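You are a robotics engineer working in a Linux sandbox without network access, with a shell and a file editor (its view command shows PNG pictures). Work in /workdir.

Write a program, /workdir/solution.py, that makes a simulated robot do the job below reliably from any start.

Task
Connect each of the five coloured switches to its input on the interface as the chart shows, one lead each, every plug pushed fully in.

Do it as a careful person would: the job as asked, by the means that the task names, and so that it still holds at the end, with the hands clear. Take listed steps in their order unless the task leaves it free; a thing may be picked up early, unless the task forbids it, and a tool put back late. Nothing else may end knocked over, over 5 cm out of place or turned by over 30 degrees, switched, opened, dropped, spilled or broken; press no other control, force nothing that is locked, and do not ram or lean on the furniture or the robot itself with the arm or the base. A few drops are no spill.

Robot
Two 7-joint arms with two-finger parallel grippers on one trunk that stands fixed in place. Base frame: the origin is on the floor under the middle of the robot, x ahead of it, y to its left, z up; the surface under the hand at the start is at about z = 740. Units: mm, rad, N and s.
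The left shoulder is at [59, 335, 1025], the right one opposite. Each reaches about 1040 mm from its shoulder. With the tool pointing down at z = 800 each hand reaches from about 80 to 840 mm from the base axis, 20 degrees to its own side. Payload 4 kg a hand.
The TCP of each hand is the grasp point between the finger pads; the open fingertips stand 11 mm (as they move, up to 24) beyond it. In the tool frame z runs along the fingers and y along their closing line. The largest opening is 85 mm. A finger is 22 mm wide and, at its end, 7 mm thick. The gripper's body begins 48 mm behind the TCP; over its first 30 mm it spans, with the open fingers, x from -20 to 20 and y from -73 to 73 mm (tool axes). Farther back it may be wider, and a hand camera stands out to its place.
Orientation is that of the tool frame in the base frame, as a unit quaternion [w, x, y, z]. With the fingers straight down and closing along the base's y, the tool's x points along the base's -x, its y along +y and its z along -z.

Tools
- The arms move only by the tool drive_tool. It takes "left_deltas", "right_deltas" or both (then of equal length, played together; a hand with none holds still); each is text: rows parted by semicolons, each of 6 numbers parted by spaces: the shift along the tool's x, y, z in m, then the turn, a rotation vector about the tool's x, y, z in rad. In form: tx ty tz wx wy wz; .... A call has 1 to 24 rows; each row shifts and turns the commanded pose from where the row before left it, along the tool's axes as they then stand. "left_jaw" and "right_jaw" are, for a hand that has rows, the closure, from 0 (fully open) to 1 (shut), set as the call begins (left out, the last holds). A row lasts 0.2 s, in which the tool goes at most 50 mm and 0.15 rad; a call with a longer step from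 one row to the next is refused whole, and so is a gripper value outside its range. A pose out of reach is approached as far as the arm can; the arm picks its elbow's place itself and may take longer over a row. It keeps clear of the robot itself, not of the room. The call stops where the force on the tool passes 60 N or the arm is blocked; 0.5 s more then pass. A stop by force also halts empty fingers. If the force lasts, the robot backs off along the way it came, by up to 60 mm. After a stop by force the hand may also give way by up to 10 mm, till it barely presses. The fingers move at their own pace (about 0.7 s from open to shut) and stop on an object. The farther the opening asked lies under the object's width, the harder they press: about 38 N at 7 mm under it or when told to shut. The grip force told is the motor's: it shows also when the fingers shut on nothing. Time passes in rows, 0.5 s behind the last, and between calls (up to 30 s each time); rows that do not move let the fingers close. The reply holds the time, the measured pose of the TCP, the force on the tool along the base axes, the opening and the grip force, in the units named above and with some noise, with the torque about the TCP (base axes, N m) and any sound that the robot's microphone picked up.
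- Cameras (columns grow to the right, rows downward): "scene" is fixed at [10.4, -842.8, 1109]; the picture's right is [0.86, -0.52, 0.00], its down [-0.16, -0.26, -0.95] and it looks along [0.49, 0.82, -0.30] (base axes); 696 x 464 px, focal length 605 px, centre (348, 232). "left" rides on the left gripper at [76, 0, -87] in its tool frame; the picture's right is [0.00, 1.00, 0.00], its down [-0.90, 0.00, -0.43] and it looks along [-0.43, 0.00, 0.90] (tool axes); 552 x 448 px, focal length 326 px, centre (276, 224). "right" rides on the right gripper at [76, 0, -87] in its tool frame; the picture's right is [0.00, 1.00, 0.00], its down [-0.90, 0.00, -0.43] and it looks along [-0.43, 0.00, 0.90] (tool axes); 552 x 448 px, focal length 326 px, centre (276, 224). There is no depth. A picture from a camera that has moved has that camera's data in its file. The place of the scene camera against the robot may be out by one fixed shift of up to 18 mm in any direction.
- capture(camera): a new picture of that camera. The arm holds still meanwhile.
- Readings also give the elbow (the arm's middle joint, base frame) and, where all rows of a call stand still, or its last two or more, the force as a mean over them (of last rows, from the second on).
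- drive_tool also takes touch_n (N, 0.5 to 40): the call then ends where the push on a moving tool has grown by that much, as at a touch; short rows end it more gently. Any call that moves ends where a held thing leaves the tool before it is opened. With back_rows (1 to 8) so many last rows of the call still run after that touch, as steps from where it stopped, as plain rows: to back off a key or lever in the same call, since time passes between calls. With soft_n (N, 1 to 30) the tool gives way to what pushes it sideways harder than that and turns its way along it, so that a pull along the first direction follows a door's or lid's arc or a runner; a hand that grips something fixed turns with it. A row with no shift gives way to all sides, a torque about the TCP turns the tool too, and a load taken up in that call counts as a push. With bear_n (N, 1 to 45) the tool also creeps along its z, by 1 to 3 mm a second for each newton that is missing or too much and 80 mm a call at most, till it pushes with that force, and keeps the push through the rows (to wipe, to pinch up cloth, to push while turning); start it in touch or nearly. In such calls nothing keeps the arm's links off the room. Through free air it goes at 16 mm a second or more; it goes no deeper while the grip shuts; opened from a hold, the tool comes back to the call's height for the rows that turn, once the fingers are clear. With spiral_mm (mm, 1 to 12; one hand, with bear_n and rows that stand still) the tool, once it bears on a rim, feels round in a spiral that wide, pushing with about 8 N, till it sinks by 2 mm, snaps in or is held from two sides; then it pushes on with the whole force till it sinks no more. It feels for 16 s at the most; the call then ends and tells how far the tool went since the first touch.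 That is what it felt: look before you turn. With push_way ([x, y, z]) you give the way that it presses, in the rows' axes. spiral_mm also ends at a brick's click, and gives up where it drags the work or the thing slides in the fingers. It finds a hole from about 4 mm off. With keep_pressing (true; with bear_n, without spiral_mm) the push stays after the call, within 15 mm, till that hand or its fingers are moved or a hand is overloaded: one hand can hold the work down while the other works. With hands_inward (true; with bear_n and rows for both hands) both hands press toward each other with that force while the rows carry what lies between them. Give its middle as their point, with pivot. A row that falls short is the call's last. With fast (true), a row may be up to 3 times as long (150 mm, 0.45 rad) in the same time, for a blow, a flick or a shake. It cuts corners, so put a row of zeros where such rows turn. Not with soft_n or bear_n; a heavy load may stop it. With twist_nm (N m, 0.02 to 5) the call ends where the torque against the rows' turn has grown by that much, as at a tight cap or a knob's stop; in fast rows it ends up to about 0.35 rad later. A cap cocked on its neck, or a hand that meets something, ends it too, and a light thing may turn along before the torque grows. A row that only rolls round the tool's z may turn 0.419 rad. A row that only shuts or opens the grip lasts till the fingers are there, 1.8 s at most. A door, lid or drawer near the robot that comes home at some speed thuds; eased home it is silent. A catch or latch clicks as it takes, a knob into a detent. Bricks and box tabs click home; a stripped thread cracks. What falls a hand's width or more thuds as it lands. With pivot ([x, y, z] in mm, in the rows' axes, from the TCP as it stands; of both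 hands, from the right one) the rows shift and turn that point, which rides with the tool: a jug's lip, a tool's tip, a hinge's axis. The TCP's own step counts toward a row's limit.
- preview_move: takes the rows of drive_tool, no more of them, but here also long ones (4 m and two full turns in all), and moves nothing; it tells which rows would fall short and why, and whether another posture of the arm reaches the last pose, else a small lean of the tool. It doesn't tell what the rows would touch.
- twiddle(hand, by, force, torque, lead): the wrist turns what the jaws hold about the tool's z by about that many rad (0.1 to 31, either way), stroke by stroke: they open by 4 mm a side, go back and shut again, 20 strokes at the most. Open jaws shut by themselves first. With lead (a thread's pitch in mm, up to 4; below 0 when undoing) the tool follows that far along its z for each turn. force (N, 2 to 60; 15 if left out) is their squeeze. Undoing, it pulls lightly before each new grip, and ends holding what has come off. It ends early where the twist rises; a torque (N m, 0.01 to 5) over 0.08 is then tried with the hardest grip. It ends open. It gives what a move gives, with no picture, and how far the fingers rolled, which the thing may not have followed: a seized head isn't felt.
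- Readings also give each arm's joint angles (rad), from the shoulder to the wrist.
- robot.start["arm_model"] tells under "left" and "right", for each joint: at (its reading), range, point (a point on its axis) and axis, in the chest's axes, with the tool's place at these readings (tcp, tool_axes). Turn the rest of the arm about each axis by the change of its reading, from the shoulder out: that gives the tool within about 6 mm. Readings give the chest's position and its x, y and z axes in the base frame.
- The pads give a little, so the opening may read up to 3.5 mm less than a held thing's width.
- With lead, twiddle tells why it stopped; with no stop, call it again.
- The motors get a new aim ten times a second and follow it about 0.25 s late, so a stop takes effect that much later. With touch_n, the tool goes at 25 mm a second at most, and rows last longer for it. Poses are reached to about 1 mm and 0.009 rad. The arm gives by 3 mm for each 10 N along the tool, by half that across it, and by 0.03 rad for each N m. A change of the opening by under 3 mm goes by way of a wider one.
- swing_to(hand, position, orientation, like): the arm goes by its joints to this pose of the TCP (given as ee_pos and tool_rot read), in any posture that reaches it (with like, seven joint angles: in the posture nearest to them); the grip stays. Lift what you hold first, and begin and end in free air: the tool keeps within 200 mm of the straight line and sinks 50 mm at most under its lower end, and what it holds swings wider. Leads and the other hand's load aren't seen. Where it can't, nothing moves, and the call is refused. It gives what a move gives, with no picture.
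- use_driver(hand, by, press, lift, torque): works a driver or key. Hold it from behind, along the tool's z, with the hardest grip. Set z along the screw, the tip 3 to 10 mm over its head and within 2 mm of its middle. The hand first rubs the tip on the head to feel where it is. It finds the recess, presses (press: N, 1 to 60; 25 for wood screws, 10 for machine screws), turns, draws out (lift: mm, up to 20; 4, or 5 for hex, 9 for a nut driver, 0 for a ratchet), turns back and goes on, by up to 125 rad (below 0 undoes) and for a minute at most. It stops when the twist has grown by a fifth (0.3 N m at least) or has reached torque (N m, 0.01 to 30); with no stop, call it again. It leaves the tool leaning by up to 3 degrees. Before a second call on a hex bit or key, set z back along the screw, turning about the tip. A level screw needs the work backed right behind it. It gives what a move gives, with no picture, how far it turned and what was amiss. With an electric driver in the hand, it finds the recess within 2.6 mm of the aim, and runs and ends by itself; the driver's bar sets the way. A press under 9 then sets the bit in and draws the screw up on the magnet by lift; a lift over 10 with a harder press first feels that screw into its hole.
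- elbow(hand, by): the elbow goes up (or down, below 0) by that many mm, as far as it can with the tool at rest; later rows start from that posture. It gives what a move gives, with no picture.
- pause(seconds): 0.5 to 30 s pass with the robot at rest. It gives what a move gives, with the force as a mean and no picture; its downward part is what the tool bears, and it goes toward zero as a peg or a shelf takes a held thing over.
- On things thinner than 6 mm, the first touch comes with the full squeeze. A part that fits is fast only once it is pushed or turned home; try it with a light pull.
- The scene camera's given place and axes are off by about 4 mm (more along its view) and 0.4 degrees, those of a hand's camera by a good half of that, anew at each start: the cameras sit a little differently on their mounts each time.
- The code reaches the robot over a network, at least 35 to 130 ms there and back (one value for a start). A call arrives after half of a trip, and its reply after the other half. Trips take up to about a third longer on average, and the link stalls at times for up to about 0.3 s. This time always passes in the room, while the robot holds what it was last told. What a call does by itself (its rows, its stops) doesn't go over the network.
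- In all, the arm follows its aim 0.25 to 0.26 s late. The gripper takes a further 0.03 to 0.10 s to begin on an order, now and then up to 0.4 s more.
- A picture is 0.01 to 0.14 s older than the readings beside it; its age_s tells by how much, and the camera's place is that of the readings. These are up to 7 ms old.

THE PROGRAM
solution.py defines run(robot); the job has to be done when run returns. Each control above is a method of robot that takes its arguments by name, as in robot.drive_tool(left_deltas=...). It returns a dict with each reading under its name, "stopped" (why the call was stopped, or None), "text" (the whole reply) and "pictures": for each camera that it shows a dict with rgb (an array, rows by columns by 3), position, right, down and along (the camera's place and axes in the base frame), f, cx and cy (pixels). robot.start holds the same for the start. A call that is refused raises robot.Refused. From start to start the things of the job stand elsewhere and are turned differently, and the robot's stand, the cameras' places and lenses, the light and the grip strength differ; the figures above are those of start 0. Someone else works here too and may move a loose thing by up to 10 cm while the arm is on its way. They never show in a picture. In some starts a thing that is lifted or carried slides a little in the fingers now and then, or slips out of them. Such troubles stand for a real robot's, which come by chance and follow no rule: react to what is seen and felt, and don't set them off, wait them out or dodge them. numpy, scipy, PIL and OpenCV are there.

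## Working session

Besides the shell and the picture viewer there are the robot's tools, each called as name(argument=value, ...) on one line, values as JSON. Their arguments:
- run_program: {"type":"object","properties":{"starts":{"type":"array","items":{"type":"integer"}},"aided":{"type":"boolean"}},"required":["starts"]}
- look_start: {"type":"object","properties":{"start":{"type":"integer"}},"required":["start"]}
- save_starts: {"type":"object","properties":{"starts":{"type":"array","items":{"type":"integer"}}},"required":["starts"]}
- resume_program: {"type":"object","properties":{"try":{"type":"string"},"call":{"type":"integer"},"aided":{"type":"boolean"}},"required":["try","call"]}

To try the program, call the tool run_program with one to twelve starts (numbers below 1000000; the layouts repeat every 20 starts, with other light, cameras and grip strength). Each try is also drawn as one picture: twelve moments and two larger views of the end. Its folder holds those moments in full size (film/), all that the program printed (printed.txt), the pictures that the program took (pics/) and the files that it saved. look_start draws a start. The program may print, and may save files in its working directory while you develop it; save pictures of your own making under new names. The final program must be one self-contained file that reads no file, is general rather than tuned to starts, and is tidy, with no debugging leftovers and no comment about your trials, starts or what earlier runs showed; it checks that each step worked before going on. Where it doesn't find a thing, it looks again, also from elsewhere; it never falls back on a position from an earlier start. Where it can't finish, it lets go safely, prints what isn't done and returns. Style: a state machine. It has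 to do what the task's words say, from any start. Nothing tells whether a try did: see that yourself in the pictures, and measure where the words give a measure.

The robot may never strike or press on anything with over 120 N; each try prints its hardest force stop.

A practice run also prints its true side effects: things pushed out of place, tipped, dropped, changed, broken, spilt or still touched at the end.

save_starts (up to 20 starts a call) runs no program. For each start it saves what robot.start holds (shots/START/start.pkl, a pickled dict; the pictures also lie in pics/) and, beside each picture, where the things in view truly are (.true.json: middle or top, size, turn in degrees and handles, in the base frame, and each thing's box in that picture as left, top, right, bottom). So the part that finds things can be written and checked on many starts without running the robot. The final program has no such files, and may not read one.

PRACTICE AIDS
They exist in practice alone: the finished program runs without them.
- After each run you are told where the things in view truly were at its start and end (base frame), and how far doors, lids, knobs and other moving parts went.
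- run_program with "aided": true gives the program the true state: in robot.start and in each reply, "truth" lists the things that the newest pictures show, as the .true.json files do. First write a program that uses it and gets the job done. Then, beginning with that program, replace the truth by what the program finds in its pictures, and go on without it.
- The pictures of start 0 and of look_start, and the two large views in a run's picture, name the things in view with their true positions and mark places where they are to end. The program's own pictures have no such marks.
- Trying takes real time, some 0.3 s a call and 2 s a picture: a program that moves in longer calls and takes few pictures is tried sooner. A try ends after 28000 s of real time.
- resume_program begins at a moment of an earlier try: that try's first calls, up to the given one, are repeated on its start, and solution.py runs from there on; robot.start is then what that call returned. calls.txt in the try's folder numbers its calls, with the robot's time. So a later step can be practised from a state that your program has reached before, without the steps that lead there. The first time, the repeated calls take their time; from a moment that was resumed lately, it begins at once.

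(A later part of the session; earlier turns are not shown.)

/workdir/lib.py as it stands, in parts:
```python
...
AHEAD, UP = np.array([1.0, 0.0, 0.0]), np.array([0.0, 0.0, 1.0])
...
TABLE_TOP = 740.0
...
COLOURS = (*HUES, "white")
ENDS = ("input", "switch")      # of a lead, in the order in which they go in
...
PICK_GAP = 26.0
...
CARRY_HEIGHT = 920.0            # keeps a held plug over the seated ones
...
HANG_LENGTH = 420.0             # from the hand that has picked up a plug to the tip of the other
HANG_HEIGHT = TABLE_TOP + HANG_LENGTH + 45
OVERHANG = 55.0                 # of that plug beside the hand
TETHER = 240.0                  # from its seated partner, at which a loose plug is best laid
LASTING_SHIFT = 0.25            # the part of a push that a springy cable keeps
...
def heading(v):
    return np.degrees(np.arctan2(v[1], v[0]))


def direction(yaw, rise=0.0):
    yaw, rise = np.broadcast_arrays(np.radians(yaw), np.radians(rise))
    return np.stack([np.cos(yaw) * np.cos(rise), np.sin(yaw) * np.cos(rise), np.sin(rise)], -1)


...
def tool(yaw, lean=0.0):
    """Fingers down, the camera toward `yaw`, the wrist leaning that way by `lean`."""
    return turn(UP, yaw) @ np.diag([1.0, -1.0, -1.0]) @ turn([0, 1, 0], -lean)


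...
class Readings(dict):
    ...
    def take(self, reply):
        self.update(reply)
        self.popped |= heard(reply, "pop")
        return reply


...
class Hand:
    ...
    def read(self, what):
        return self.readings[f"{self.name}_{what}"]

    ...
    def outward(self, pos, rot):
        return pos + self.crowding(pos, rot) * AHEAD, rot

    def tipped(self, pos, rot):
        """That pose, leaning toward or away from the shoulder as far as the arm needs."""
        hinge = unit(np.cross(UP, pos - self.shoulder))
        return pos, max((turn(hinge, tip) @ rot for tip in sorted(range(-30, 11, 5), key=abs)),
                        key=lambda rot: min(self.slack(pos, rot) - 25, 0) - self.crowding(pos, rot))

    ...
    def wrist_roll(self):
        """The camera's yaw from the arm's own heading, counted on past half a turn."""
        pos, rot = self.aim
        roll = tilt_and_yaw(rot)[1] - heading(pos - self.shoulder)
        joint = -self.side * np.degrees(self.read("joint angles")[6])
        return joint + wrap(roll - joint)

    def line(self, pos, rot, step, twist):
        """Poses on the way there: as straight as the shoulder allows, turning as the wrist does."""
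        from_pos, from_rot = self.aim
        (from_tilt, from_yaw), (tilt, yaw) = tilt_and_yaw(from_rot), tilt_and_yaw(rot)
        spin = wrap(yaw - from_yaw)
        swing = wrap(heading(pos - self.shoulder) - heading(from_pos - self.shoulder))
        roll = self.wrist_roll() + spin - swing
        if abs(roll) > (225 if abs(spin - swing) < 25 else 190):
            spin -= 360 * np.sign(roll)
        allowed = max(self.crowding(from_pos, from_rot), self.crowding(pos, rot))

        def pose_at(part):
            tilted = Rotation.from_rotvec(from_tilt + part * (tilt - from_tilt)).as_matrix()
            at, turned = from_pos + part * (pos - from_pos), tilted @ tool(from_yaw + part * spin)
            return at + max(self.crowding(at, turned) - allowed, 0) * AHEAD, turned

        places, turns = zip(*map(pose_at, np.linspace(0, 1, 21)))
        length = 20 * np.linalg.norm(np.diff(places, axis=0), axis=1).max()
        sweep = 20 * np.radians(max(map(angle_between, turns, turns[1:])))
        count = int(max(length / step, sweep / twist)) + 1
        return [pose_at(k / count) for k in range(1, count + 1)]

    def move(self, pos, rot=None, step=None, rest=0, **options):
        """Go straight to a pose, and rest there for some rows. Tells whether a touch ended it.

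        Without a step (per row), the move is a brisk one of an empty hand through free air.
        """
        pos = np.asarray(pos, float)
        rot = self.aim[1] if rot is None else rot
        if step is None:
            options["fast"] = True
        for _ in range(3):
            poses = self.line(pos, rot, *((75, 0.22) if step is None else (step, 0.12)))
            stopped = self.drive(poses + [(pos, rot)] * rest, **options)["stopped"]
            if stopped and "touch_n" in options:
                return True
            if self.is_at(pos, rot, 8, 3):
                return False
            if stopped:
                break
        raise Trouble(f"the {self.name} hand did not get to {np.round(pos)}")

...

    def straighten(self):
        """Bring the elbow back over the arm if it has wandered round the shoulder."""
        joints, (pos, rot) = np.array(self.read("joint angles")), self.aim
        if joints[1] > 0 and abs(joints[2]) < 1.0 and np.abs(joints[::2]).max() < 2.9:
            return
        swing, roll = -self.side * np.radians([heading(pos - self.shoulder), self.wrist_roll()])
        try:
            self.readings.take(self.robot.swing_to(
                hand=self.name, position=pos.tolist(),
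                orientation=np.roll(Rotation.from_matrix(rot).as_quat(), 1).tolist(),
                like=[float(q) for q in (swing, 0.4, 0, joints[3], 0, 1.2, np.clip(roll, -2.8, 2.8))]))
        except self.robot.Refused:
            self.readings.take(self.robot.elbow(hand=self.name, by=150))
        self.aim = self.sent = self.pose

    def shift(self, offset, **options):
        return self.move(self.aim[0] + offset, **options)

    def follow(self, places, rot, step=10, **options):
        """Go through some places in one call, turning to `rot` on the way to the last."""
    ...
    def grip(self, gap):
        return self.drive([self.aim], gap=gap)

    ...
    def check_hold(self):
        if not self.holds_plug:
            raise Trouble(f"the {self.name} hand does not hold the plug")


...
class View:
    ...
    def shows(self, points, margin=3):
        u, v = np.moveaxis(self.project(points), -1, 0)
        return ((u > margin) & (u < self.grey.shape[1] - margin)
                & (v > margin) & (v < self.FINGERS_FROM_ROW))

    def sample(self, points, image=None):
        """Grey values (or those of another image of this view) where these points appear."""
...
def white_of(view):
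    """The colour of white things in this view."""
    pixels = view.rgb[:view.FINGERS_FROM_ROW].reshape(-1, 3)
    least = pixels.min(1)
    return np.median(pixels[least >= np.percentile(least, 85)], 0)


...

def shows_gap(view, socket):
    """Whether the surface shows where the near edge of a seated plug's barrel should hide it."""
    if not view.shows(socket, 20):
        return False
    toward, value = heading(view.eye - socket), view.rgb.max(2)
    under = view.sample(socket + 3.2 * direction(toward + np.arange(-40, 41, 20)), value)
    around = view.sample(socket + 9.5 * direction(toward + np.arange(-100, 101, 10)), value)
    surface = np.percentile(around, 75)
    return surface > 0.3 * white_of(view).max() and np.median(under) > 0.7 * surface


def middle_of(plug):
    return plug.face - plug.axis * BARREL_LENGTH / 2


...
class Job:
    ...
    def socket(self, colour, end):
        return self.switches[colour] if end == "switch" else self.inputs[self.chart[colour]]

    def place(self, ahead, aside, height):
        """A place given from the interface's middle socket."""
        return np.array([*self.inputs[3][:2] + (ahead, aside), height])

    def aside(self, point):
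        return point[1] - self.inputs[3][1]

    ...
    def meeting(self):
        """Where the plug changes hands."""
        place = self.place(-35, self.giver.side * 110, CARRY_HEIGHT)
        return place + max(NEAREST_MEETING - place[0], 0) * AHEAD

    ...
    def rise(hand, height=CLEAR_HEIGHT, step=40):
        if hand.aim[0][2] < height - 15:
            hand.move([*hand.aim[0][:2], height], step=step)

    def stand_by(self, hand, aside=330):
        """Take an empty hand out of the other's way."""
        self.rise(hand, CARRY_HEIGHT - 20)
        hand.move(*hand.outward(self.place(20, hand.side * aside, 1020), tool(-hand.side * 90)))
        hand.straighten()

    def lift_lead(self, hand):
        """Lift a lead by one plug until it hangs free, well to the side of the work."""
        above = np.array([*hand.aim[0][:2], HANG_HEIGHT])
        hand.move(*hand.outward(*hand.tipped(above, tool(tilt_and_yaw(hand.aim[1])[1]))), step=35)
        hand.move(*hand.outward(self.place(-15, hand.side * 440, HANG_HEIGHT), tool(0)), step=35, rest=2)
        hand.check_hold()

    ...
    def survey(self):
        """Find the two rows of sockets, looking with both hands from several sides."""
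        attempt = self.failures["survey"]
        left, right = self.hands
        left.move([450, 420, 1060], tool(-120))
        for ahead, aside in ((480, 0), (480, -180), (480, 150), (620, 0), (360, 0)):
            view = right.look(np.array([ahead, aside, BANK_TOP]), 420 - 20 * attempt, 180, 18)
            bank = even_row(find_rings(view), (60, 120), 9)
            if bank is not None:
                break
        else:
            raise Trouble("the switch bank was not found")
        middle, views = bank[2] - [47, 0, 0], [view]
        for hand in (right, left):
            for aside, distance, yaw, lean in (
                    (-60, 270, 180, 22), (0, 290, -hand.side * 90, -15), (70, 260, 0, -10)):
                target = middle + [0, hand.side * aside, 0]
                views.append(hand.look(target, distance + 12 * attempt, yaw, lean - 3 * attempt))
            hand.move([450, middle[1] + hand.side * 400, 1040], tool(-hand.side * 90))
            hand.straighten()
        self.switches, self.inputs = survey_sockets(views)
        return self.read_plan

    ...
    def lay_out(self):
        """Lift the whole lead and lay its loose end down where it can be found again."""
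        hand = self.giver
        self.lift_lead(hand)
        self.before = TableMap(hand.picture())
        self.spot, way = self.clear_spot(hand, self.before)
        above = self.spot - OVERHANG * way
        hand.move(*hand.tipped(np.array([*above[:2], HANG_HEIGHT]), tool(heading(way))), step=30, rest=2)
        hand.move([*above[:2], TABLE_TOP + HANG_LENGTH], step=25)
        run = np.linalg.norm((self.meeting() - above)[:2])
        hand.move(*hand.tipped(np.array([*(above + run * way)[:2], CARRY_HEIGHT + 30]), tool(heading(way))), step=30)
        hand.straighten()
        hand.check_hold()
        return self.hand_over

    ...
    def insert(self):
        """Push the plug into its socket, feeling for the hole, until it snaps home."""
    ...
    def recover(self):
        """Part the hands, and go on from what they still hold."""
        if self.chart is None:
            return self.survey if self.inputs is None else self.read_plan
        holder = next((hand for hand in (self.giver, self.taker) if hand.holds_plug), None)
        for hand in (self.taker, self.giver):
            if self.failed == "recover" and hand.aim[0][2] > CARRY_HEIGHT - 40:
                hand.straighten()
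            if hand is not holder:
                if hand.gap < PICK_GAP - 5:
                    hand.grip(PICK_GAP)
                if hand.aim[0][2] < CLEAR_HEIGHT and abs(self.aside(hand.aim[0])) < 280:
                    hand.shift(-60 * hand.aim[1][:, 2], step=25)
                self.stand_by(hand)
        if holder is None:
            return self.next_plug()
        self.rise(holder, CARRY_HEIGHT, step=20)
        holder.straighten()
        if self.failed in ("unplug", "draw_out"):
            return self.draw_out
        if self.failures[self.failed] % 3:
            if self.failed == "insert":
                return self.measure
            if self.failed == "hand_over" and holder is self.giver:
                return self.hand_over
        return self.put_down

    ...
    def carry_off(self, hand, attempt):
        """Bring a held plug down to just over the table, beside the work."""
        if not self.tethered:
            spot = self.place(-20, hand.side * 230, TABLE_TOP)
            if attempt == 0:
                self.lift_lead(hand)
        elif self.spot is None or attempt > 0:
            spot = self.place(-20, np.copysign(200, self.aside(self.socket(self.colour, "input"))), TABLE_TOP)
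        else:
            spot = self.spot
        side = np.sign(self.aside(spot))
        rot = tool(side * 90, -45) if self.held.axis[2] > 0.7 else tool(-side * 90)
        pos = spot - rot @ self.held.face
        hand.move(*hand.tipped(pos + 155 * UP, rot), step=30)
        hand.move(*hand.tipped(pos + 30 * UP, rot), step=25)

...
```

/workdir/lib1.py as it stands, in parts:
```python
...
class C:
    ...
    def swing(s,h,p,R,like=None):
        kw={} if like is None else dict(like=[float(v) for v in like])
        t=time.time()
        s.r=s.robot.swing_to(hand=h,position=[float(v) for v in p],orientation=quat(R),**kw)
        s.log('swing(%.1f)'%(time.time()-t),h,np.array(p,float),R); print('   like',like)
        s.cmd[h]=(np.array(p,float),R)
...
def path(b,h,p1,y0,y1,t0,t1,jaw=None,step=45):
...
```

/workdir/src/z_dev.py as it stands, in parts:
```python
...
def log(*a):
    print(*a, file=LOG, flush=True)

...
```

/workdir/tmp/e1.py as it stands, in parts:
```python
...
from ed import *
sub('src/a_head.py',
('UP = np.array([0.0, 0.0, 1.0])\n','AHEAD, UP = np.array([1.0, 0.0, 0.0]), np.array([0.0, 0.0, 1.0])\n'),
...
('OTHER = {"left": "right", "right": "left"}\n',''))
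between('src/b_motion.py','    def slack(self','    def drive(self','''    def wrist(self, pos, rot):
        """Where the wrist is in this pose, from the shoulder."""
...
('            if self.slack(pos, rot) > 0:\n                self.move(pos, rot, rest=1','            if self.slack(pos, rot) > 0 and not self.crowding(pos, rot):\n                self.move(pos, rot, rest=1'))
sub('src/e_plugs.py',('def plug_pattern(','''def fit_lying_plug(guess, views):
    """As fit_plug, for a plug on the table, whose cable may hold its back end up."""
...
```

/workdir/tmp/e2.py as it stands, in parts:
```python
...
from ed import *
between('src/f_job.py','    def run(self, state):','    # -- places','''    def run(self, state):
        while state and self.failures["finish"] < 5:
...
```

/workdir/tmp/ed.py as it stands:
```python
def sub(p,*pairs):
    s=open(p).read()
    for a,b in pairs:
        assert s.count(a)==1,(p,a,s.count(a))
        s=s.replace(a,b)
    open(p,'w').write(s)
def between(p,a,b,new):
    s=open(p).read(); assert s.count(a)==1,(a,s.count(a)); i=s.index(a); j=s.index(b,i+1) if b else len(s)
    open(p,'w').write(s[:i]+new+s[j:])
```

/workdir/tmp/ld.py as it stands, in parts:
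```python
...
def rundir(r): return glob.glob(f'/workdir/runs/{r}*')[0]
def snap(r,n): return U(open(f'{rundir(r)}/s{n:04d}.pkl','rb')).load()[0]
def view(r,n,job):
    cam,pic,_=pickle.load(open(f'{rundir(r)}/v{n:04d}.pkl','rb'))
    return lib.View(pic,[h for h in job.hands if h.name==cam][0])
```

```bash
cd /workdir && cat > tmp/e3.py <<'E'
import sys; sys.path.insert(0,'tmp')
from ed import *
sub('src/b_motion.py',
('    def line(self, pos, rot, step, twist):','    def line(self, pos, rot, step, twist, smooth=False):'),
('''        count = int(max(length / step, sweep / twist)) + 1
        return [pose_at(k / count) for k in range(1, count + 1)]
''','''        count = int(max(length / step, sweep / twist)) + 1
        if smooth:
            return [pose_at(part) for part in np.sin(np.linspace(0, np.pi / 2, max(3 * count // 2, 16) + 1)[1:]) ** 2]
        return [pose_at(k / count) for k in range(1, count + 1)]
'''),
('    def move(self, pos, rot=None, step=None, rest=0, **options):','    def move(self, pos, rot=None, step=None, rest=0, smooth=False, **options):'),
('''        Without a step (per row), the move is a brisk one of an empty hand through free air.
''','''        Without a step (per row), the move is a brisk one of an empty hand through free air.
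        A smooth one sets off and stops gently, so that a hanging lead does not begin to swing.
'''),
('*((75, 0.22) if step is None else (step, 0.12)))','*((75, 0.17) if step is None else (step, 0.12)), smooth)'),
('''            if stopped and "touch_n" in options:
''','''            if stopped and "left the tool" in stopped and self.holds_plug:
                continue
            if stopped and "touch_n" in options:
'''))
between('src/b_motion.py','    def straighten(self):','    def shift(self','''    def swing(self, pos, rot, roll):
        """Go to a pose by the joints, the elbow over the arm. Tells whether that could be done."""
        like = np.radians([-self.side * heading(pos - self.shoulder), 23, 0, 92, 0, 70,
                           -self.side * np.clip(roll, -160, 160)])
        try:
            self.readings.take(self.robot.swing_to(
                hand=self.name, position=pos.tolist(), like=like.tolist(),
                orientation=np.roll(Rotation.from_matrix(rot).as_quat(), 1).tolist()))
        except self.robot.Refused:
            return False
        self.aim = self.sent = self.pose
        return True

    def straighten(self):
        """Bring the elbow back over the arm if it has wandered round the shoulder."""
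        joints = np.array(self.read("joint angles"))
        if joints[1] > 0 and abs(joints[2]) < 1.2 and np.abs(joints[::2]).max() < 2.9:
            return
        if not self.swing(*self.aim, self.wrist_roll()):
            self.readings.take(self.robot.elbow(hand=self.name, by=150))
            self.aim = self.sent = self.pose

    def park(self, pos):
        """Wait at a place to the side, the camera toward the middle."""
        pos, rot = self.outward(np.asarray(pos, float), tool(-self.side * 90))
        is_wound_up = self.side * self.wrist_roll() > 100
        if not (is_wound_up and self.swing(pos, rot, -self.side * 90)):
            self.move(pos, rot)
            self.straighten()

''')
sub('src/f_job.py',
('''        hand.move(*hand.outward(self.place(20, hand.side * aside, 1020), tool(-hand.side * 90)))
        hand.straighten()
''','''        hand.park(self.place(20, hand.side * aside, 1020))
'''),
('''        left.move([450, 420, 1060], tool(-120))
''','''        left.park([450, 420, 1060])
        right.straighten()
'''),
('''            hand.move([450, middle[1] + hand.side * 400, 1040], tool(-hand.side * 90))
            hand.straighten()
''','''            hand.park([450, middle[1] + hand.side * 400, 1040])
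'''),
('tool(0)), step=35, rest=2)','tool(0)), step=35, smooth=True)'),
('''                if hand.gap < PICK_GAP - 5:
                    hand.grip(PICK_GAP)
''','''                hand.grip(PICK_GAP)
'''),
('''        side = np.sign(self.aside(spot))
''','''        self.rise(hand, CARRY_HEIGHT, step=25)
        side = np.sign(self.aside(spot))
'''))
between('src/f_job.py','        above = self.spot - OVERHANG * way','        hand.straighten()\n        hand.check_hold()\n        return self.hand_over','''        start, rot = (self.spot - (OVERHANG + RUN_UP) * way) * [1, 1, 0], tool(heading(way))
        hand.move(*hand.tipped(start + HANG_HEIGHT * UP, rot), step=30, smooth=True)
        # A shallow first stretch makes the plug trail; a steep one may push it ahead, pin first.
        touching = start + (TABLE_TOP + HANG_LENGTH - 10) * UP
        end = start + np.linalg.norm((self.meeting() - start)[:2]) * way + (CARRY_HEIGHT + 30) * UP
        hand.follow([touching, touching + 110 * way - 35 * UP, end], hand.tipped(end, rot)[1], step=28)
''')
sub('src/a_head.py',('TETHER = 240.0 ','RUN_UP = 45.0                   # over which it is drawn along the table to its place\nTETHER = 240.0 '))
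between('src/e_plugs.py','def shows_gap(view','def middle_of(','''def shows_gap(view, socket):
    """Whether the surface shows where the near edge of a seated plug's barrel should hide it."""
    toward, white = heading(view.eye - socket), white_of(view)
    under = view.sample(socket + 3.2 * direction(toward + np.arange(-40, 41, 20)), view.rgb) / white
    around = view.sample(socket + 9.5 * direction(toward + np.arange(-100, 101, 10)), view.rgb) / white
    surface = around[np.argsort(around.max(1) + np.ptp(around, axis=1))[-5]]
    distinct = surface.max() > 0.6 or np.ptp(surface) > 0.15
    return distinct and np.linalg.norm(np.median(under, 0) - surface) < 0.22 * np.linalg.norm(surface)


''')
E
python tmp/e3.py && ./build.sh && cat > tmp/t13.py <<'E'
import sys,re; sys.path.insert(0,'/workdir/tmp')
from ld import *
from lib import *
def sg(view,socket):
    toward, white = heading(view.eye - socket), white_of(view)
    under = view.sample(socket + 3.2 * direction(toward + np.arange(-40, 41, 20)), view.rgb) / white
    around = view.sample(socket + 9.5 * direction(toward + np.arange(-100, 101, 10)), view.rgb) / white
    surface = around[np.argsort(around.max(1) + np.ptp(around, axis=1))[-5]]
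    distinct = surface.max() > 0.6 or np.ptp(surface) > 0.15
    return ('' if distinct else '?')+'%.2f'%(np.linalg.norm(np.median(under, 0) - surface) / np.linalg.norm(surface))
for f in sorted(glob.glob('/workdir/runs/*/log.txt')):
  r=f.split('/')[3]; L=open(f).read()
  for m in re.finditer(r'== inspect @(\d+)(.*?)(?===|\Z)',L,re.S):
    caps=[int(x) for x in re.findall(r'\[(\d+)\] capture',m[2])]
    job=snap(r,int(m[1]))
    for n in caps:
        v=view(r,n,job); print(r,n,' '.join(f"{c[0]}{e[0]}:{sg(v,job.socket(c,e)) if v.shows(job.socket(c,e),20) else '-'}" for e in ENDS for c in COLOURS))
print('empty sockets')
for r in ('012','015_start22','015_start37','024_start57','026_start64'):
    job=snap(r,int(re.search(r'== pick @(\d+)',open(rundir(r)+'/log.txt').read())[1]))
    for n in (5,12):
        try: v=view(r,n,job)
        except Exception: continue
        print(r,n,' '.join(f"{c[0]}{e[0]}:{sg(v,job.socket(c,e)) if v.shows(job.socket(c,e),20) else '-'}" for e in ENDS for c in COLOURS))
E
python tmp/t13.py
```

```text
012_start21 350 ri:?0.78 yi:0.81 gi:0.85 bi:0.84 wi:0.77 rs:0.74 ys:0.59 gs:?0.83 bs:0.82 ws:0.83
012_start21 352 ri:0.86 yi:0.84 gi:0.76 bi:0.81 wi:0.82 rs:0.79 ys:0.82 gs:0.85 bs:0.52 ws:-
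015_start22 446 ri:?0.80 yi:?0.45 gi:0.86 bi:0.86 wi:0.87 rs:- ys:0.73 gs:0.76 bs:0.72 ws:0.65
015_start22 448 ri:0.74 yi:0.88 gi:?0.80 bi:0.82 wi:0.84 rs:0.68 ys:0.62 gs:0.34 bs:0.51 ws:0.50
026_start64 531 ri:?0.80 yi:0.82 gi:0.86 bi:0.85 wi:0.83 rs:- ys:0.80 gs:0.42 bs:0.79 ws:0.84
026_start64 533 ri:0.88 yi:0.86 gi:?0.81 bi:0.84 wi:0.85 rs:0.75 ys:0.81 gs:0.39 bs:0.74 ws:-
empty sockets
012 5 ri:0.02 yi:0.03 gi:0.04 bi:0.05 wi:0.05 rs:0.29 ys:0.19 gs:0.22 bs:0.15 ws:0.03
012 12 ri:0.09 yi:0.09 gi:0.08 bi:0.11 wi:0.11 rs:0.23 ys:0.17 gs:0.23 bs:0.14 ws:0.05
015_start22 5 ri:0.14 yi:0.14 gi:0.04 bi:0.03 wi:0.12 rs:0.21 ys:0.19 gs:0.24 bs:0.20 ws:0.07
015_start22 12 ri:0.06 yi:0.06 gi:0.17 bi:0.12 wi:0.09 rs:0.25 ys:0.17 gs:0.15 bs:0.12 ws:0.05
015_start37 5 ri:0.14 yi:0.11 gi:0.09 bi:0.10 wi:0.13 rs:0.23 ys:0.16 gs:0.16 bs:0.14 ws:0.13
015_start37 12 ri:0.04 yi:0.05 gi:0.08 bi:0.12 wi:0.04 rs:0.25 ys:0.19 gs:0.23 bs:0.17 ws:0.03
024_start57 5 ri:0.12 yi:0.11 gi:0.08 bi:0.13 wi:0.13 rs:0.33 ys:0.19 gs:0.28 bs:0.18 ws:-
024_start57 12 ri:0.07 yi:0.03 gi:0.07 bi:0.04 wi:0.05 rs:- ys:0.14 gs:0.14 bs:0.14 ws:0.05
026_start64 5 ri:0.12 yi:0.12 gi:0.09 bi:0.09 wi:0.11 rs:0.29 ys:0.19 gs:0.27 bs:0.15 ws:-
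026_start64 12 ri:0.09 yi:0.06 gi:0.09 bi:0.10 wi:0.07 rs:- ys:0.15 gs:0.20 bs:0.12 ws:0.07
```

```bash
cd /workdir && cat build.sh && wc -l src/*.py && cat tmp/cfg0.py && cat src/z_dev.py && cat src/z_final.py
```

```text
#!/bin/bash
# build.sh [tail]: lib.py = all parts; solution.py = all parts (+ tail, with tmp/cfg.py inlined)
cd /workdir; cat $(ls src/[a-y]_*.py | grep -v view0) > lib.py
{ cat lib.py; [ -n "$1" ] && sed -e '/^#CFG/r tmp/cfg.py' src/$1; } > solution.py
python -c "import solution" ; rm -f log.txt
   75 src/a_head.py
  280 src/b_motion.py
  102 src/c_view.py
    4 src/c_view0.py
  148 src/d_sockets.py
  177 src/e_plugs.py
  525 src/f_job.py
   31 src/z_collect.py
   91 src/z_dev.py
    6 src/z_final.py
 1439 total
def hook(job,name,spy):
    return False


# ======== development harness ========
import pickle, time, os, sys
import glob as _glob
RESUME = None
#CFG
np.set_printoptions(precision=1, suppress=True, linewidth=170)
LOG = open('log.txt', 'w')
def log(*a):
    print(*a, file=LOG, flush=True)

class Spy:
    def __init__(s, robot):
        s.r = robot; s.start = robot.start; s.Refused = robot.Refused; s.n = RESUME[1] if RESUME else 0; s.truth = {}
    def __getattr__(s, name):
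        def call(**k):
            out = getattr(s.r, name)(**k); s.n += 1
            if name == 'capture':
                pickle.dump((k['camera'], out['pictures'][k['camera']], out.get('truth')), open(f'v{s.n:04d}.pkl', 'wb'))
                log(f'  [{s.n}] capture', k['camera'])
            elif 'clock' in out:
                h = 'left' if 'left_deltas' in k or k.get('hand') == 'left' else 'right'
                extra = [l for l in out['text'].split('\n') if 'heard' in l or 'since' in l or 'left the' in l]
                if 'spiral_mm' in k:
                    j = s.job; w, x, y, z = out[h + '_tool_rot']
                    log('  push face-socket', to_base(j.held, np.array(out[h + '_ee_pos']), Rotation.from_quat([x, y, z, w]).as_matrix()).face - j.socket(j.colour, j.end), 'snap' in out['text'], [l[-19:] for l in extra if 'since' in l])
                elif 'bear_n' in k:
                    j = s.job; e = min(itertools.product(COLOURS, ENDS), key=lambda e: np.linalg.norm((j.socket(*e) - out[h + '_ee_pos'])[:2]))
                    log('  press', *e, h, np.array(out[h + '_ee_pos']) - j.socket(*e) - (BARREL_BACK + FINGER_REACH - 0.7 * (out[h + '_finger_gap'] - PRESS_GAP)) * UP, 'g', out[h + '_finger_gap'], 'F', out[h + '_wrist_force'][2])
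                log(f'  [{s.n}] t{out["clock"]:.0f} {h[0]}', np.array(out[h + '_ee_pos']), 'F', np.array(out[h + '_wrist_force']),
                    'gap', out[h + '_finger_gap'], round(out[h + '_grasp_force']), 'q', np.array(out[h + '_joint angles']),
                    {a: b for a, b in k.items() if a.endswith('_n')} or '', (out['stopped'] or '')[:110], extra or '')
            return out
        return call

def _state(self):
    d = dict(self.__dict__); d.pop('robot', None); return d
Job.__getstate__ = Hand.__getstate__ = _state
_fit = fit_plug
def fit_plug(guess, views, across, shifts, tilts, length=BARREL_LENGTH):
    p, c = _fit(guess, views, across, shifts, tilts, length)
    if len(views) > 1 or length != BARREL_LENGTH or shifts[1]:
        log('  fit', p.face, 'yaw', round(heading(p.axis)), 'rise', round(np.degrees(np.arcsin(p.axis[2])), 1), 'moved', p.face - guess.face, 'turned', round(np.degrees(np.arccos(min(1, p.axis @ guess.axis))), 1), 'c', [round(float(x), 2) for x in c])
    return p, c

_ca = cable_across
def cable_across(view, socket):
    w = _ca(view, socket); log('  cable', w); return w

class _U(pickle.Unpickler):
    def find_class(s, m, n):
        return globals()[n] if n in ('Job', 'Hand', 'View', 'TableMap', 'Plug', 'Readings') else super().find_class(m, n)

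def run(robot):
    import types
    me = types.ModuleType('devsol'); sys.modules['devsol'] = me
    for c in (Job, Hand, View, TableMap, Plug, Readings):
        c.__module__ = 'devsol'; setattr(me, c.__name__, c)
    spy = Spy(robot); t0 = time.time()
    if RESUME:
        job, first = _U(open(f'/workdir/runs/{RESUME[0]}/s{RESUME[1]:04d}.pkl', 'rb')).load()
        job.robot = spy
        for k, v in Job(spy).__dict__.items(): job.__dict__.setdefault(k, v)
        for h in job.hands: h.robot = spy
        job.lowest = job.lowest or dict.fromkeys(ENDS, 1.5)
        if len(RESUME) > 2: first = RESUME[2]
    else:
        job, first = Job(spy), 'survey'
    def traced(name):
        f = getattr(job, name)
        def g():
            saved = {k: job.__dict__.pop(k) for k in STATES if k in job.__dict__}
            pickle.dump((job, name), open(f's{spy.n:04d}.pkl', 'wb')); job.__dict__.update(saved)
            log(f'== {name} @{spy.n} real {time.time() - t0:.0f}', job.colour, job.colour and job.end, 'held', job.held and (job.held.face, round(np.degrees(np.arctan2(job.held.axis[0], job.held.axis[2])), 1)), 'spot', job.spot)
            spy.job = job
            if hook(job, name, spy): return None
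            try:
                return f()
            except Exception as e:
                log('  !!', repr(e)); raise
        g.__name__ = name
        return g
    for name in STATES:
        if hasattr(job, name): setattr(job, name, traced(name))
    spy.job = job
    exp(job, spy) if 'exp' in globals() else job.run(getattr(job, first))
    job.report()
    print('seated', len(job.seated), 'calls', spy.n, 'real', round(time.time() - t0))

STATES = 'survey read_plan choose_lead pick lay_out hand_over measure insert find_other_end finish recover feel unplug inspect clear_socket seat put_down draw_out'.split()


def run(robot):
    job = Job(robot)
    job.run(job.survey)
    job.report()
```

```bash
cd /workdir && cat src/a_head.py src/b_motion.py
```

```text
"""Connect five coloured switches to the inputs of a switch interface, as the chart shows.

The plugs lie flat and the sockets face up, so both hands work on every plug: one picks it
up from above by the front of its barrel, the other takes it from behind, along its axis,
and pushes it home. Lengths are in mm, angles in degrees, places in the base frame.
"""
import itertools
import re
from collections import Counter, namedtuple

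import cv2
import numpy as np
from scipy.ndimage import map_coordinates
from scipy.optimize import least_squares
from scipy.spatial.transform import Rotation

AHEAD, UP = np.array([1.0, 0.0, 0.0]), np.array([0.0, 0.0, 1.0])
SIDE = {"left": 1, "right": -1}

# The robot.
FULL_GAP = 85.0
FINGER_REACH = 24.3             # from the TCP to the tips of nearly shut fingers
FINGER_HALF_WIDTH = 11.0
CAMERA_MOUNT = np.array([76.0, 0.0, -87.0])
MOUNT_SPREAD = np.array([2.5, 2.5, 6.0, 0.3, 0.3, 0.3])
CLEAR_VIEW = 11.0               # lean of the tool at which the finger-free view points down
WRIST_BEHIND_TCP = 310.0
WRIST_RANGE = (262.0, 715.0)    # distances of the wrist from the shoulder that the elbow allows
FOREARM = 314.0
STEEPEST_ELBOW = (88.0, 412.0)  # out from and over the shoulder; any steeper, the arm may flip over
NEAREST_MEETING = 380.0         # ahead of the robot, where both arms have room

# A jack plug. Its place is the middle of the barrel's face, its axis points along the pin.
PIN_LENGTH = 14.0
PIN_RADIUS = 1.75
BARREL_LENGTH = 26.0
BARREL_RADIUS = 6.0
BARREL_BACK = 23.5              # where fingers round the strain relief come to rest on it
RELIEF_LENGTH = 10.0
RELIEF_RADII = (3.5, 2.3)
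Plug = namedtuple("Plug", "face axis")

# The desk. The heights are rough; they are measured before anything depends on them.
TABLE_TOP = 740.0
BANK_TOP = 765.0
INTERFACE_TOP = 775.0
RING_RADIUS = 13.0
HUES = {"red": 0, "yellow": 48, "green": 125, "blue": 218}
COLOURS = (*HUES, "white")
ENDS = ("input", "switch")      # of a lead, in the order in which they go in
INTERFACE_SIZE = (42.0, 31.0, 142.0)    # before, behind and to each side of the middle socket
BANK_SIZE = (32.0, 125.0, 237.0)
LEAST_CONTRAST = 0.27

# Handling.
PICK_GAP = 26.0
PICK_LENGTH = 10.0              # of the barrel, between the fingers that pick it up
PICK_DEPTH = 5.3                # of their tips below its axis
TAKE_GAP = 35.0
RELEASE_GAP = 24.0
PRESS_GAP = 7.5                 # passes the strain relief, but not the barrel
SIDESTEP = 32.0                 # takes the open fingers clear of a standing plug's cable
TAKE_PLAY = 3.0                 # between the fingers of the two hands
CARRY_HEIGHT = 920.0            # keeps a held plug over the seated ones
CLEAR_HEIGHT = 970.0            # keeps the fingers over their cables too
HANG_LENGTH = 420.0             # from the hand that has picked up a plug to the tip of the other
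HANG_HEIGHT = TABLE_TOP + HANG_LENGTH + 45
OVERHANG = 55.0                 # of that plug beside the hand
RUN_UP = 45.0                   # over which it is drawn along the table to its place
TETHER = 240.0                  # from its seated partner, at which a loose plug is best laid
LASTING_SHIFT = 0.25            # the part of a push that a springy cable keeps
PUSH_FORCE = 20.0
SEAT_FORCE = 8.0
PUSH_YAW = {"input": 180.0, "switch": 0.0}      # keeps the camera off the other row of plugs
MOST_AWKWARD = 900.0            # pick cost above which a plug is left alone


# ---------------------------------------------------------------- geometry

def unit(v):
    v = np.asarray(v, float)
    return v / np.linalg.norm(v, axis=-1, keepdims=True)


def wrap(angle):
    return (angle + 180.0) % 360.0 - 180.0


def heading(v):
    return np.degrees(np.arctan2(v[1], v[0]))


def direction(yaw, rise=0.0):
    yaw, rise = np.broadcast_arrays(np.radians(yaw), np.radians(rise))
    return np.stack([np.cos(yaw) * np.cos(rise), np.sin(yaw) * np.cos(rise), np.sin(rise)], -1)


def turn(axis, angle):
    return Rotation.from_rotvec(np.radians(angle) * np.asarray(axis, float)).as_matrix()


def angle_between(a, b):
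    return np.degrees(Rotation.from_matrix(a.T @ b).magnitude())


def tool(yaw, lean=0.0):
    """Fingers down, the camera toward `yaw`, the wrist leaning that way by `lean`."""
    return turn(UP, yaw) @ np.diag([1.0, -1.0, -1.0]) @ turn([0, 1, 0], -lean)


def tilt_and_yaw(rot):
    """Split an orientation into a tilt (rotation vector) after an upright tool's yaw."""
    axis = np.cross(-UP, rot[:, 2])
    sine = np.linalg.norm(axis)
    tilt = axis * np.arctan2(sine, -rot[2, 2]) / max(sine, 1e-9)
    return tilt, heading(Rotation.from_rotvec(-tilt).as_matrix() @ rot[:, 0])


# ---------------------------------------------------------------- the arms

class Trouble(Exception):
    """A step did not work out."""


class Readings(dict):
    """The newest readings, and whether a plug has been heard to pop out of its socket."""

    popped = False

    def take(self, reply):
        self.update(reply)
        self.popped |= heard(reply, "pop")
        return reply


def heard(reply, sound):
    return bool(re.search(rf"heard.*\b{sound}", reply["text"]))


class Hand:
    """One arm with its gripper and camera."""

    def __init__(self, robot, name, readings):
        self.robot, self.name, self.readings = robot, name, readings
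        self.side = SIDE[name]
        chest = np.array(robot.start["chest axes"]).T
        shoulder = robot.start["arm_model"][name]["point"][1]
        self.shoulder = chest @ shoulder + robot.start["chest position"]
        self.mount_error = np.zeros(6)
        self.aim = self.pose        # where the hand is meant to be
        self.sent = self.pose       # estimate of the commanded pose, which the rows start from

    def read(self, what):
        return self.readings[f"{self.name}_{what}"]

    @property
    def pose(self):
        w, x, y, z = self.read("tool_rot")
        return np.array(self.read("ee_pos")), Rotation.from_quat([x, y, z, w]).as_matrix()

    @property
    def gap(self):
        return self.read("finger_gap")

    @property
    def holds_plug(self):
        return self.read("grasp_force") > 10 and abs(self.gap - 2 * BARREL_RADIUS) < 3.5

    def wrist(self, pos, rot):
        """Where the wrist is in this pose, from the shoulder."""
        return pos - WRIST_BEHIND_TCP * rot[:, 2] - self.shoulder

    def slack(self, pos, rot):
        """How far the wrist stays from the limits of its reach in this pose."""
        span = np.linalg.norm(self.wrist(pos, rot))
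        return min(span - WRIST_RANGE[0], WRIST_RANGE[1] - span)

    def crowding(self, pos, rot):
        """How much farther ahead this pose has to be to keep the upper arm off the vertical."""
        ahead, aside, height = self.wrist(pos, rot)
        least = STEEPEST_ELBOW[0] + np.sqrt(max(FOREARM ** 2 - (height - STEEPEST_ELBOW[1]) ** 2, 0))
        return max(np.sqrt(max(least ** 2 - aside ** 2, 0)) - ahead, 0)

    def outward(self, pos, rot):
        return pos + self.crowding(pos, rot) * AHEAD, rot

    def tipped(self, pos, rot):
        """That pose, leaning toward or away from the shoulder as far as the arm needs."""
        hinge = unit(np.cross(UP, pos - self.shoulder))
        return pos, max((turn(hinge, tip) @ rot for tip in sorted(range(-30, 11, 5), key=abs)),
                        key=lambda rot: min(self.slack(pos, rot) - 25, 0) - self.crowding(pos, rot))

    def drive(self, poses, gap=None, **options):
        """Go through these poses, one a row. Returns the last reply."""
        for first in range(0, len(poses), 24):
            rows, (pos, rot) = [], self.sent
            for to_pos, to_rot in poses[first:first + 24]:
                spin = Rotation.from_matrix(rot.T @ to_rot).as_rotvec()
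                rows.append(" ".join(f"{v:.6f}" for v in (*rot.T @ (to_pos - pos) / 1000, *spin)))
                pos, rot = to_pos, to_rot
            call = {f"{self.name}_deltas": "; ".join(rows), **options}
            if gap is not None:
                call[f"{self.name}_jaw"] = 1 - gap / FULL_GAP
            reply = self.readings.take(self.robot.drive_tool(**call))
            self.aim = pos, rot
            if reply["stopped"] or "bear_n" in options or not self.is_at(pos, rot, 8, 3):
                self.aim = self.sent = self.pose
                break
            now_pos, now_rot = self.pose
            half = Rotation.from_matrix(rot.T @ now_rot).as_rotvec() / 2
            self.sent = (pos + now_pos) / 2, rot @ Rotation.from_rotvec(half).as_matrix()
        return reply

    def is_at(self, pos, rot, shift, angle):
        now_pos, now_rot = self.pose
        return np.linalg.norm(now_pos - pos) < shift and angle_between(now_rot, rot) < angle

    def wrist_roll(self):
        """The camera's yaw from the arm's own heading, counted on past half a turn."""
        pos, rot = self.aim
        roll = tilt_and_yaw(rot)[1] - heading(pos - self.shoulder)
        joint = -self.side * np.degrees(self.read("joint angles")[6])
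        return joint + wrap(roll - joint)

    def line(self, pos, rot, step, twist, smooth=False):
        """Poses on the way there: as straight as the shoulder allows, turning as the wrist does."""
        from_pos, from_rot = self.aim
        (from_tilt, from_yaw), (tilt, yaw) = tilt_and_yaw(from_rot), tilt_and_yaw(rot)
        spin = wrap(yaw - from_yaw)
        swing = wrap(heading(pos - self.shoulder) - heading(from_pos - self.shoulder))
        roll = self.wrist_roll() + spin - swing
        if abs(roll) > (225 if abs(spin - swing) < 25 else 190):
            spin -= 360 * np.sign(roll)
        allowed = max(self.crowding(from_pos, from_rot), self.crowding(pos, rot))

        def pose_at(part):
            tilted = Rotation.from_rotvec(from_tilt + part * (tilt - from_tilt)).as_matrix()
            at, turned = from_pos + part * (pos - from_pos), tilted @ tool(from_yaw + part * spin)
            return at + max(self.crowding(at, turned) - allowed, 0) * AHEAD, turned

        places, turns = zip(*map(pose_at, np.linspace(0, 1, 21)))
        length = 20 * np.linalg.norm(np.diff(places, axis=0), axis=1).max()
        sweep = 20 * np.radians(max(map(angle_between, turns, turns[1:])))
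        count = int(max(length / step, sweep / twist)) + 1
        if smooth:
            return [pose_at(part) for part in np.sin(np.linspace(0, np.pi / 2, max(3 * count // 2, 16) + 1)[1:]) ** 2]
        return [pose_at(k / count) for k in range(1, count + 1)]

    def move(self, pos, rot=None, step=None, rest=0, smooth=False, **options):
        """Go straight to a pose, and rest there for some rows. Tells whether a touch ended it.

        Without a step (per row), the move is a brisk one of an empty hand through free air.
        A smooth one sets off and stops gently, so that a hanging lead does not begin to swing.
        """
        pos = np.asarray(pos, float)
        rot = self.aim[1] if rot is None else rot
        if step is None:
            options["fast"] = True
        for _ in range(3):
            poses = self.line(pos, rot, *((75, 0.17) if step is None else (step, 0.12)), smooth)
            stopped = self.drive(poses + [(pos, rot)] * rest, **options)["stopped"]
            if stopped and "left the tool" in stopped and self.holds_plug:
                continue
            if stopped and "touch_n" in options:
                return True
            if self.is_at(pos, rot, 8, 3):
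                return False
            if stopped:
                break
        raise Trouble(f"the {self.name} hand did not get to {np.round(pos)}")

    def settle(self):
        """Make up for what the arm has stopped short of its aim."""
        pos, rot = self.aim
        miss = pos - self.pose[0]
        if np.linalg.norm(miss) > 1.2:
            self.drive([(pos + miss / 3, rot)])
            self.aim = pos, rot

    def swing(self, pos, rot, roll):
        """Go to a pose by the joints, the elbow over the arm. Tells whether that could be done."""
        like = np.radians([-self.side * heading(pos - self.shoulder), 23, 0, 92, 0, 70,
                           -self.side * np.clip(roll, -160, 160)])
        try:
            self.readings.take(self.robot.swing_to(
                hand=self.name, position=pos.tolist(), like=like.tolist(),
                orientation=np.roll(Rotation.from_matrix(rot).as_quat(), 1).tolist()))
        except self.robot.Refused:
            return False
        self.aim = self.sent = self.pose
        return True

    def straighten(self):
        """Bring the elbow back over the arm if it has wandered round the shoulder."""
        joints = np.array(self.read("joint angles"))
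        if joints[1] > 0 and abs(joints[2]) < 1.2 and np.abs(joints[::2]).max() < 2.9:
            return
        if not self.swing(*self.aim, self.wrist_roll()):
            self.readings.take(self.robot.elbow(hand=self.name, by=150))
            self.aim = self.sent = self.pose

    def park(self, pos):
        """Wait at a place to the side, the camera toward the middle."""
        pos, rot = self.outward(np.asarray(pos, float), tool(-self.side * 90))
        is_wound_up = self.side * self.wrist_roll() > 100
        if not (is_wound_up and self.swing(pos, rot, -self.side * 90)):
            self.move(pos, rot)
            self.straighten()

    def shift(self, offset, **options):
        return self.move(self.aim[0] + offset, **options)

    def follow(self, places, rot, step=10, **options):
        """Go through some places in one call, turning to `rot` on the way to the last."""
        poses, start = [], self.aim
        for k, pos in enumerate(places, 1):
            poses += self.line(pos, rot if k == len(places) else self.aim[1], step, 0.1)
            self.aim = poses[-1]
        self.aim = start
        if self.drive(poses, **options)["stopped"]:
            raise Trouble(f"the {self.name} hand was stopped")

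    def grip(self, gap):
        return self.drive([self.aim], gap=gap)

    def picture(self):
        reply = self.readings.take(self.robot.capture(camera=self.name))
        return View(reply["pictures"][self.name], self)

    def look(self, target, distance, yaw, lean=0.0, roll=0.0, **options):
        """A picture of a place from above, or from a camera leaning toward `yaw` or beside it."""
        hinge = unit(np.cross(UP, target - self.shoulder))
        for tip in sorted(range(-40, 41, 5), key=abs):
            swing = turn(hinge, tip) @ turn(direction(yaw), roll)
            rot = swing @ tool(yaw, lean - CLEAR_VIEW)
            pos = target + distance * swing @ direction(yaw, 90 - lean) - rot @ CAMERA_MOUNT
            if self.slack(pos, rot) > 0 and not self.crowding(pos, rot):
                self.move(pos, rot, rest=1, **options)
                return self.picture()
        raise Trouble(f"the {self.name} hand cannot look at {np.round(target)}")

    def pick_pose(self, plug):
        """The most upright pose round the front of a lying plug, the camera over its cable."""
        grip = plug.face - PICK_LENGTH * plug.axis
        slants = itertools.product(range(-9, 25, 3), (0, -4, 4, -8, 8))
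        for lean, roll in sorted(slants, key=lambda s: abs(s[0]) + 4 * abs(s[1])):
            rot = tool(heading(-plug.axis), lean) @ turn([1, 0, 0], roll)
            pos = grip - rot @ [FINGER_HALF_WIDTH, 0, FINGER_REACH - PICK_DEPTH]
            if self.slack(pos, rot) > 0:
                return pos, rot
        return None

    def check_hold(self):
        if not self.holds_plug:
            raise Trouble(f"the {self.name} hand does not hold the plug")
```

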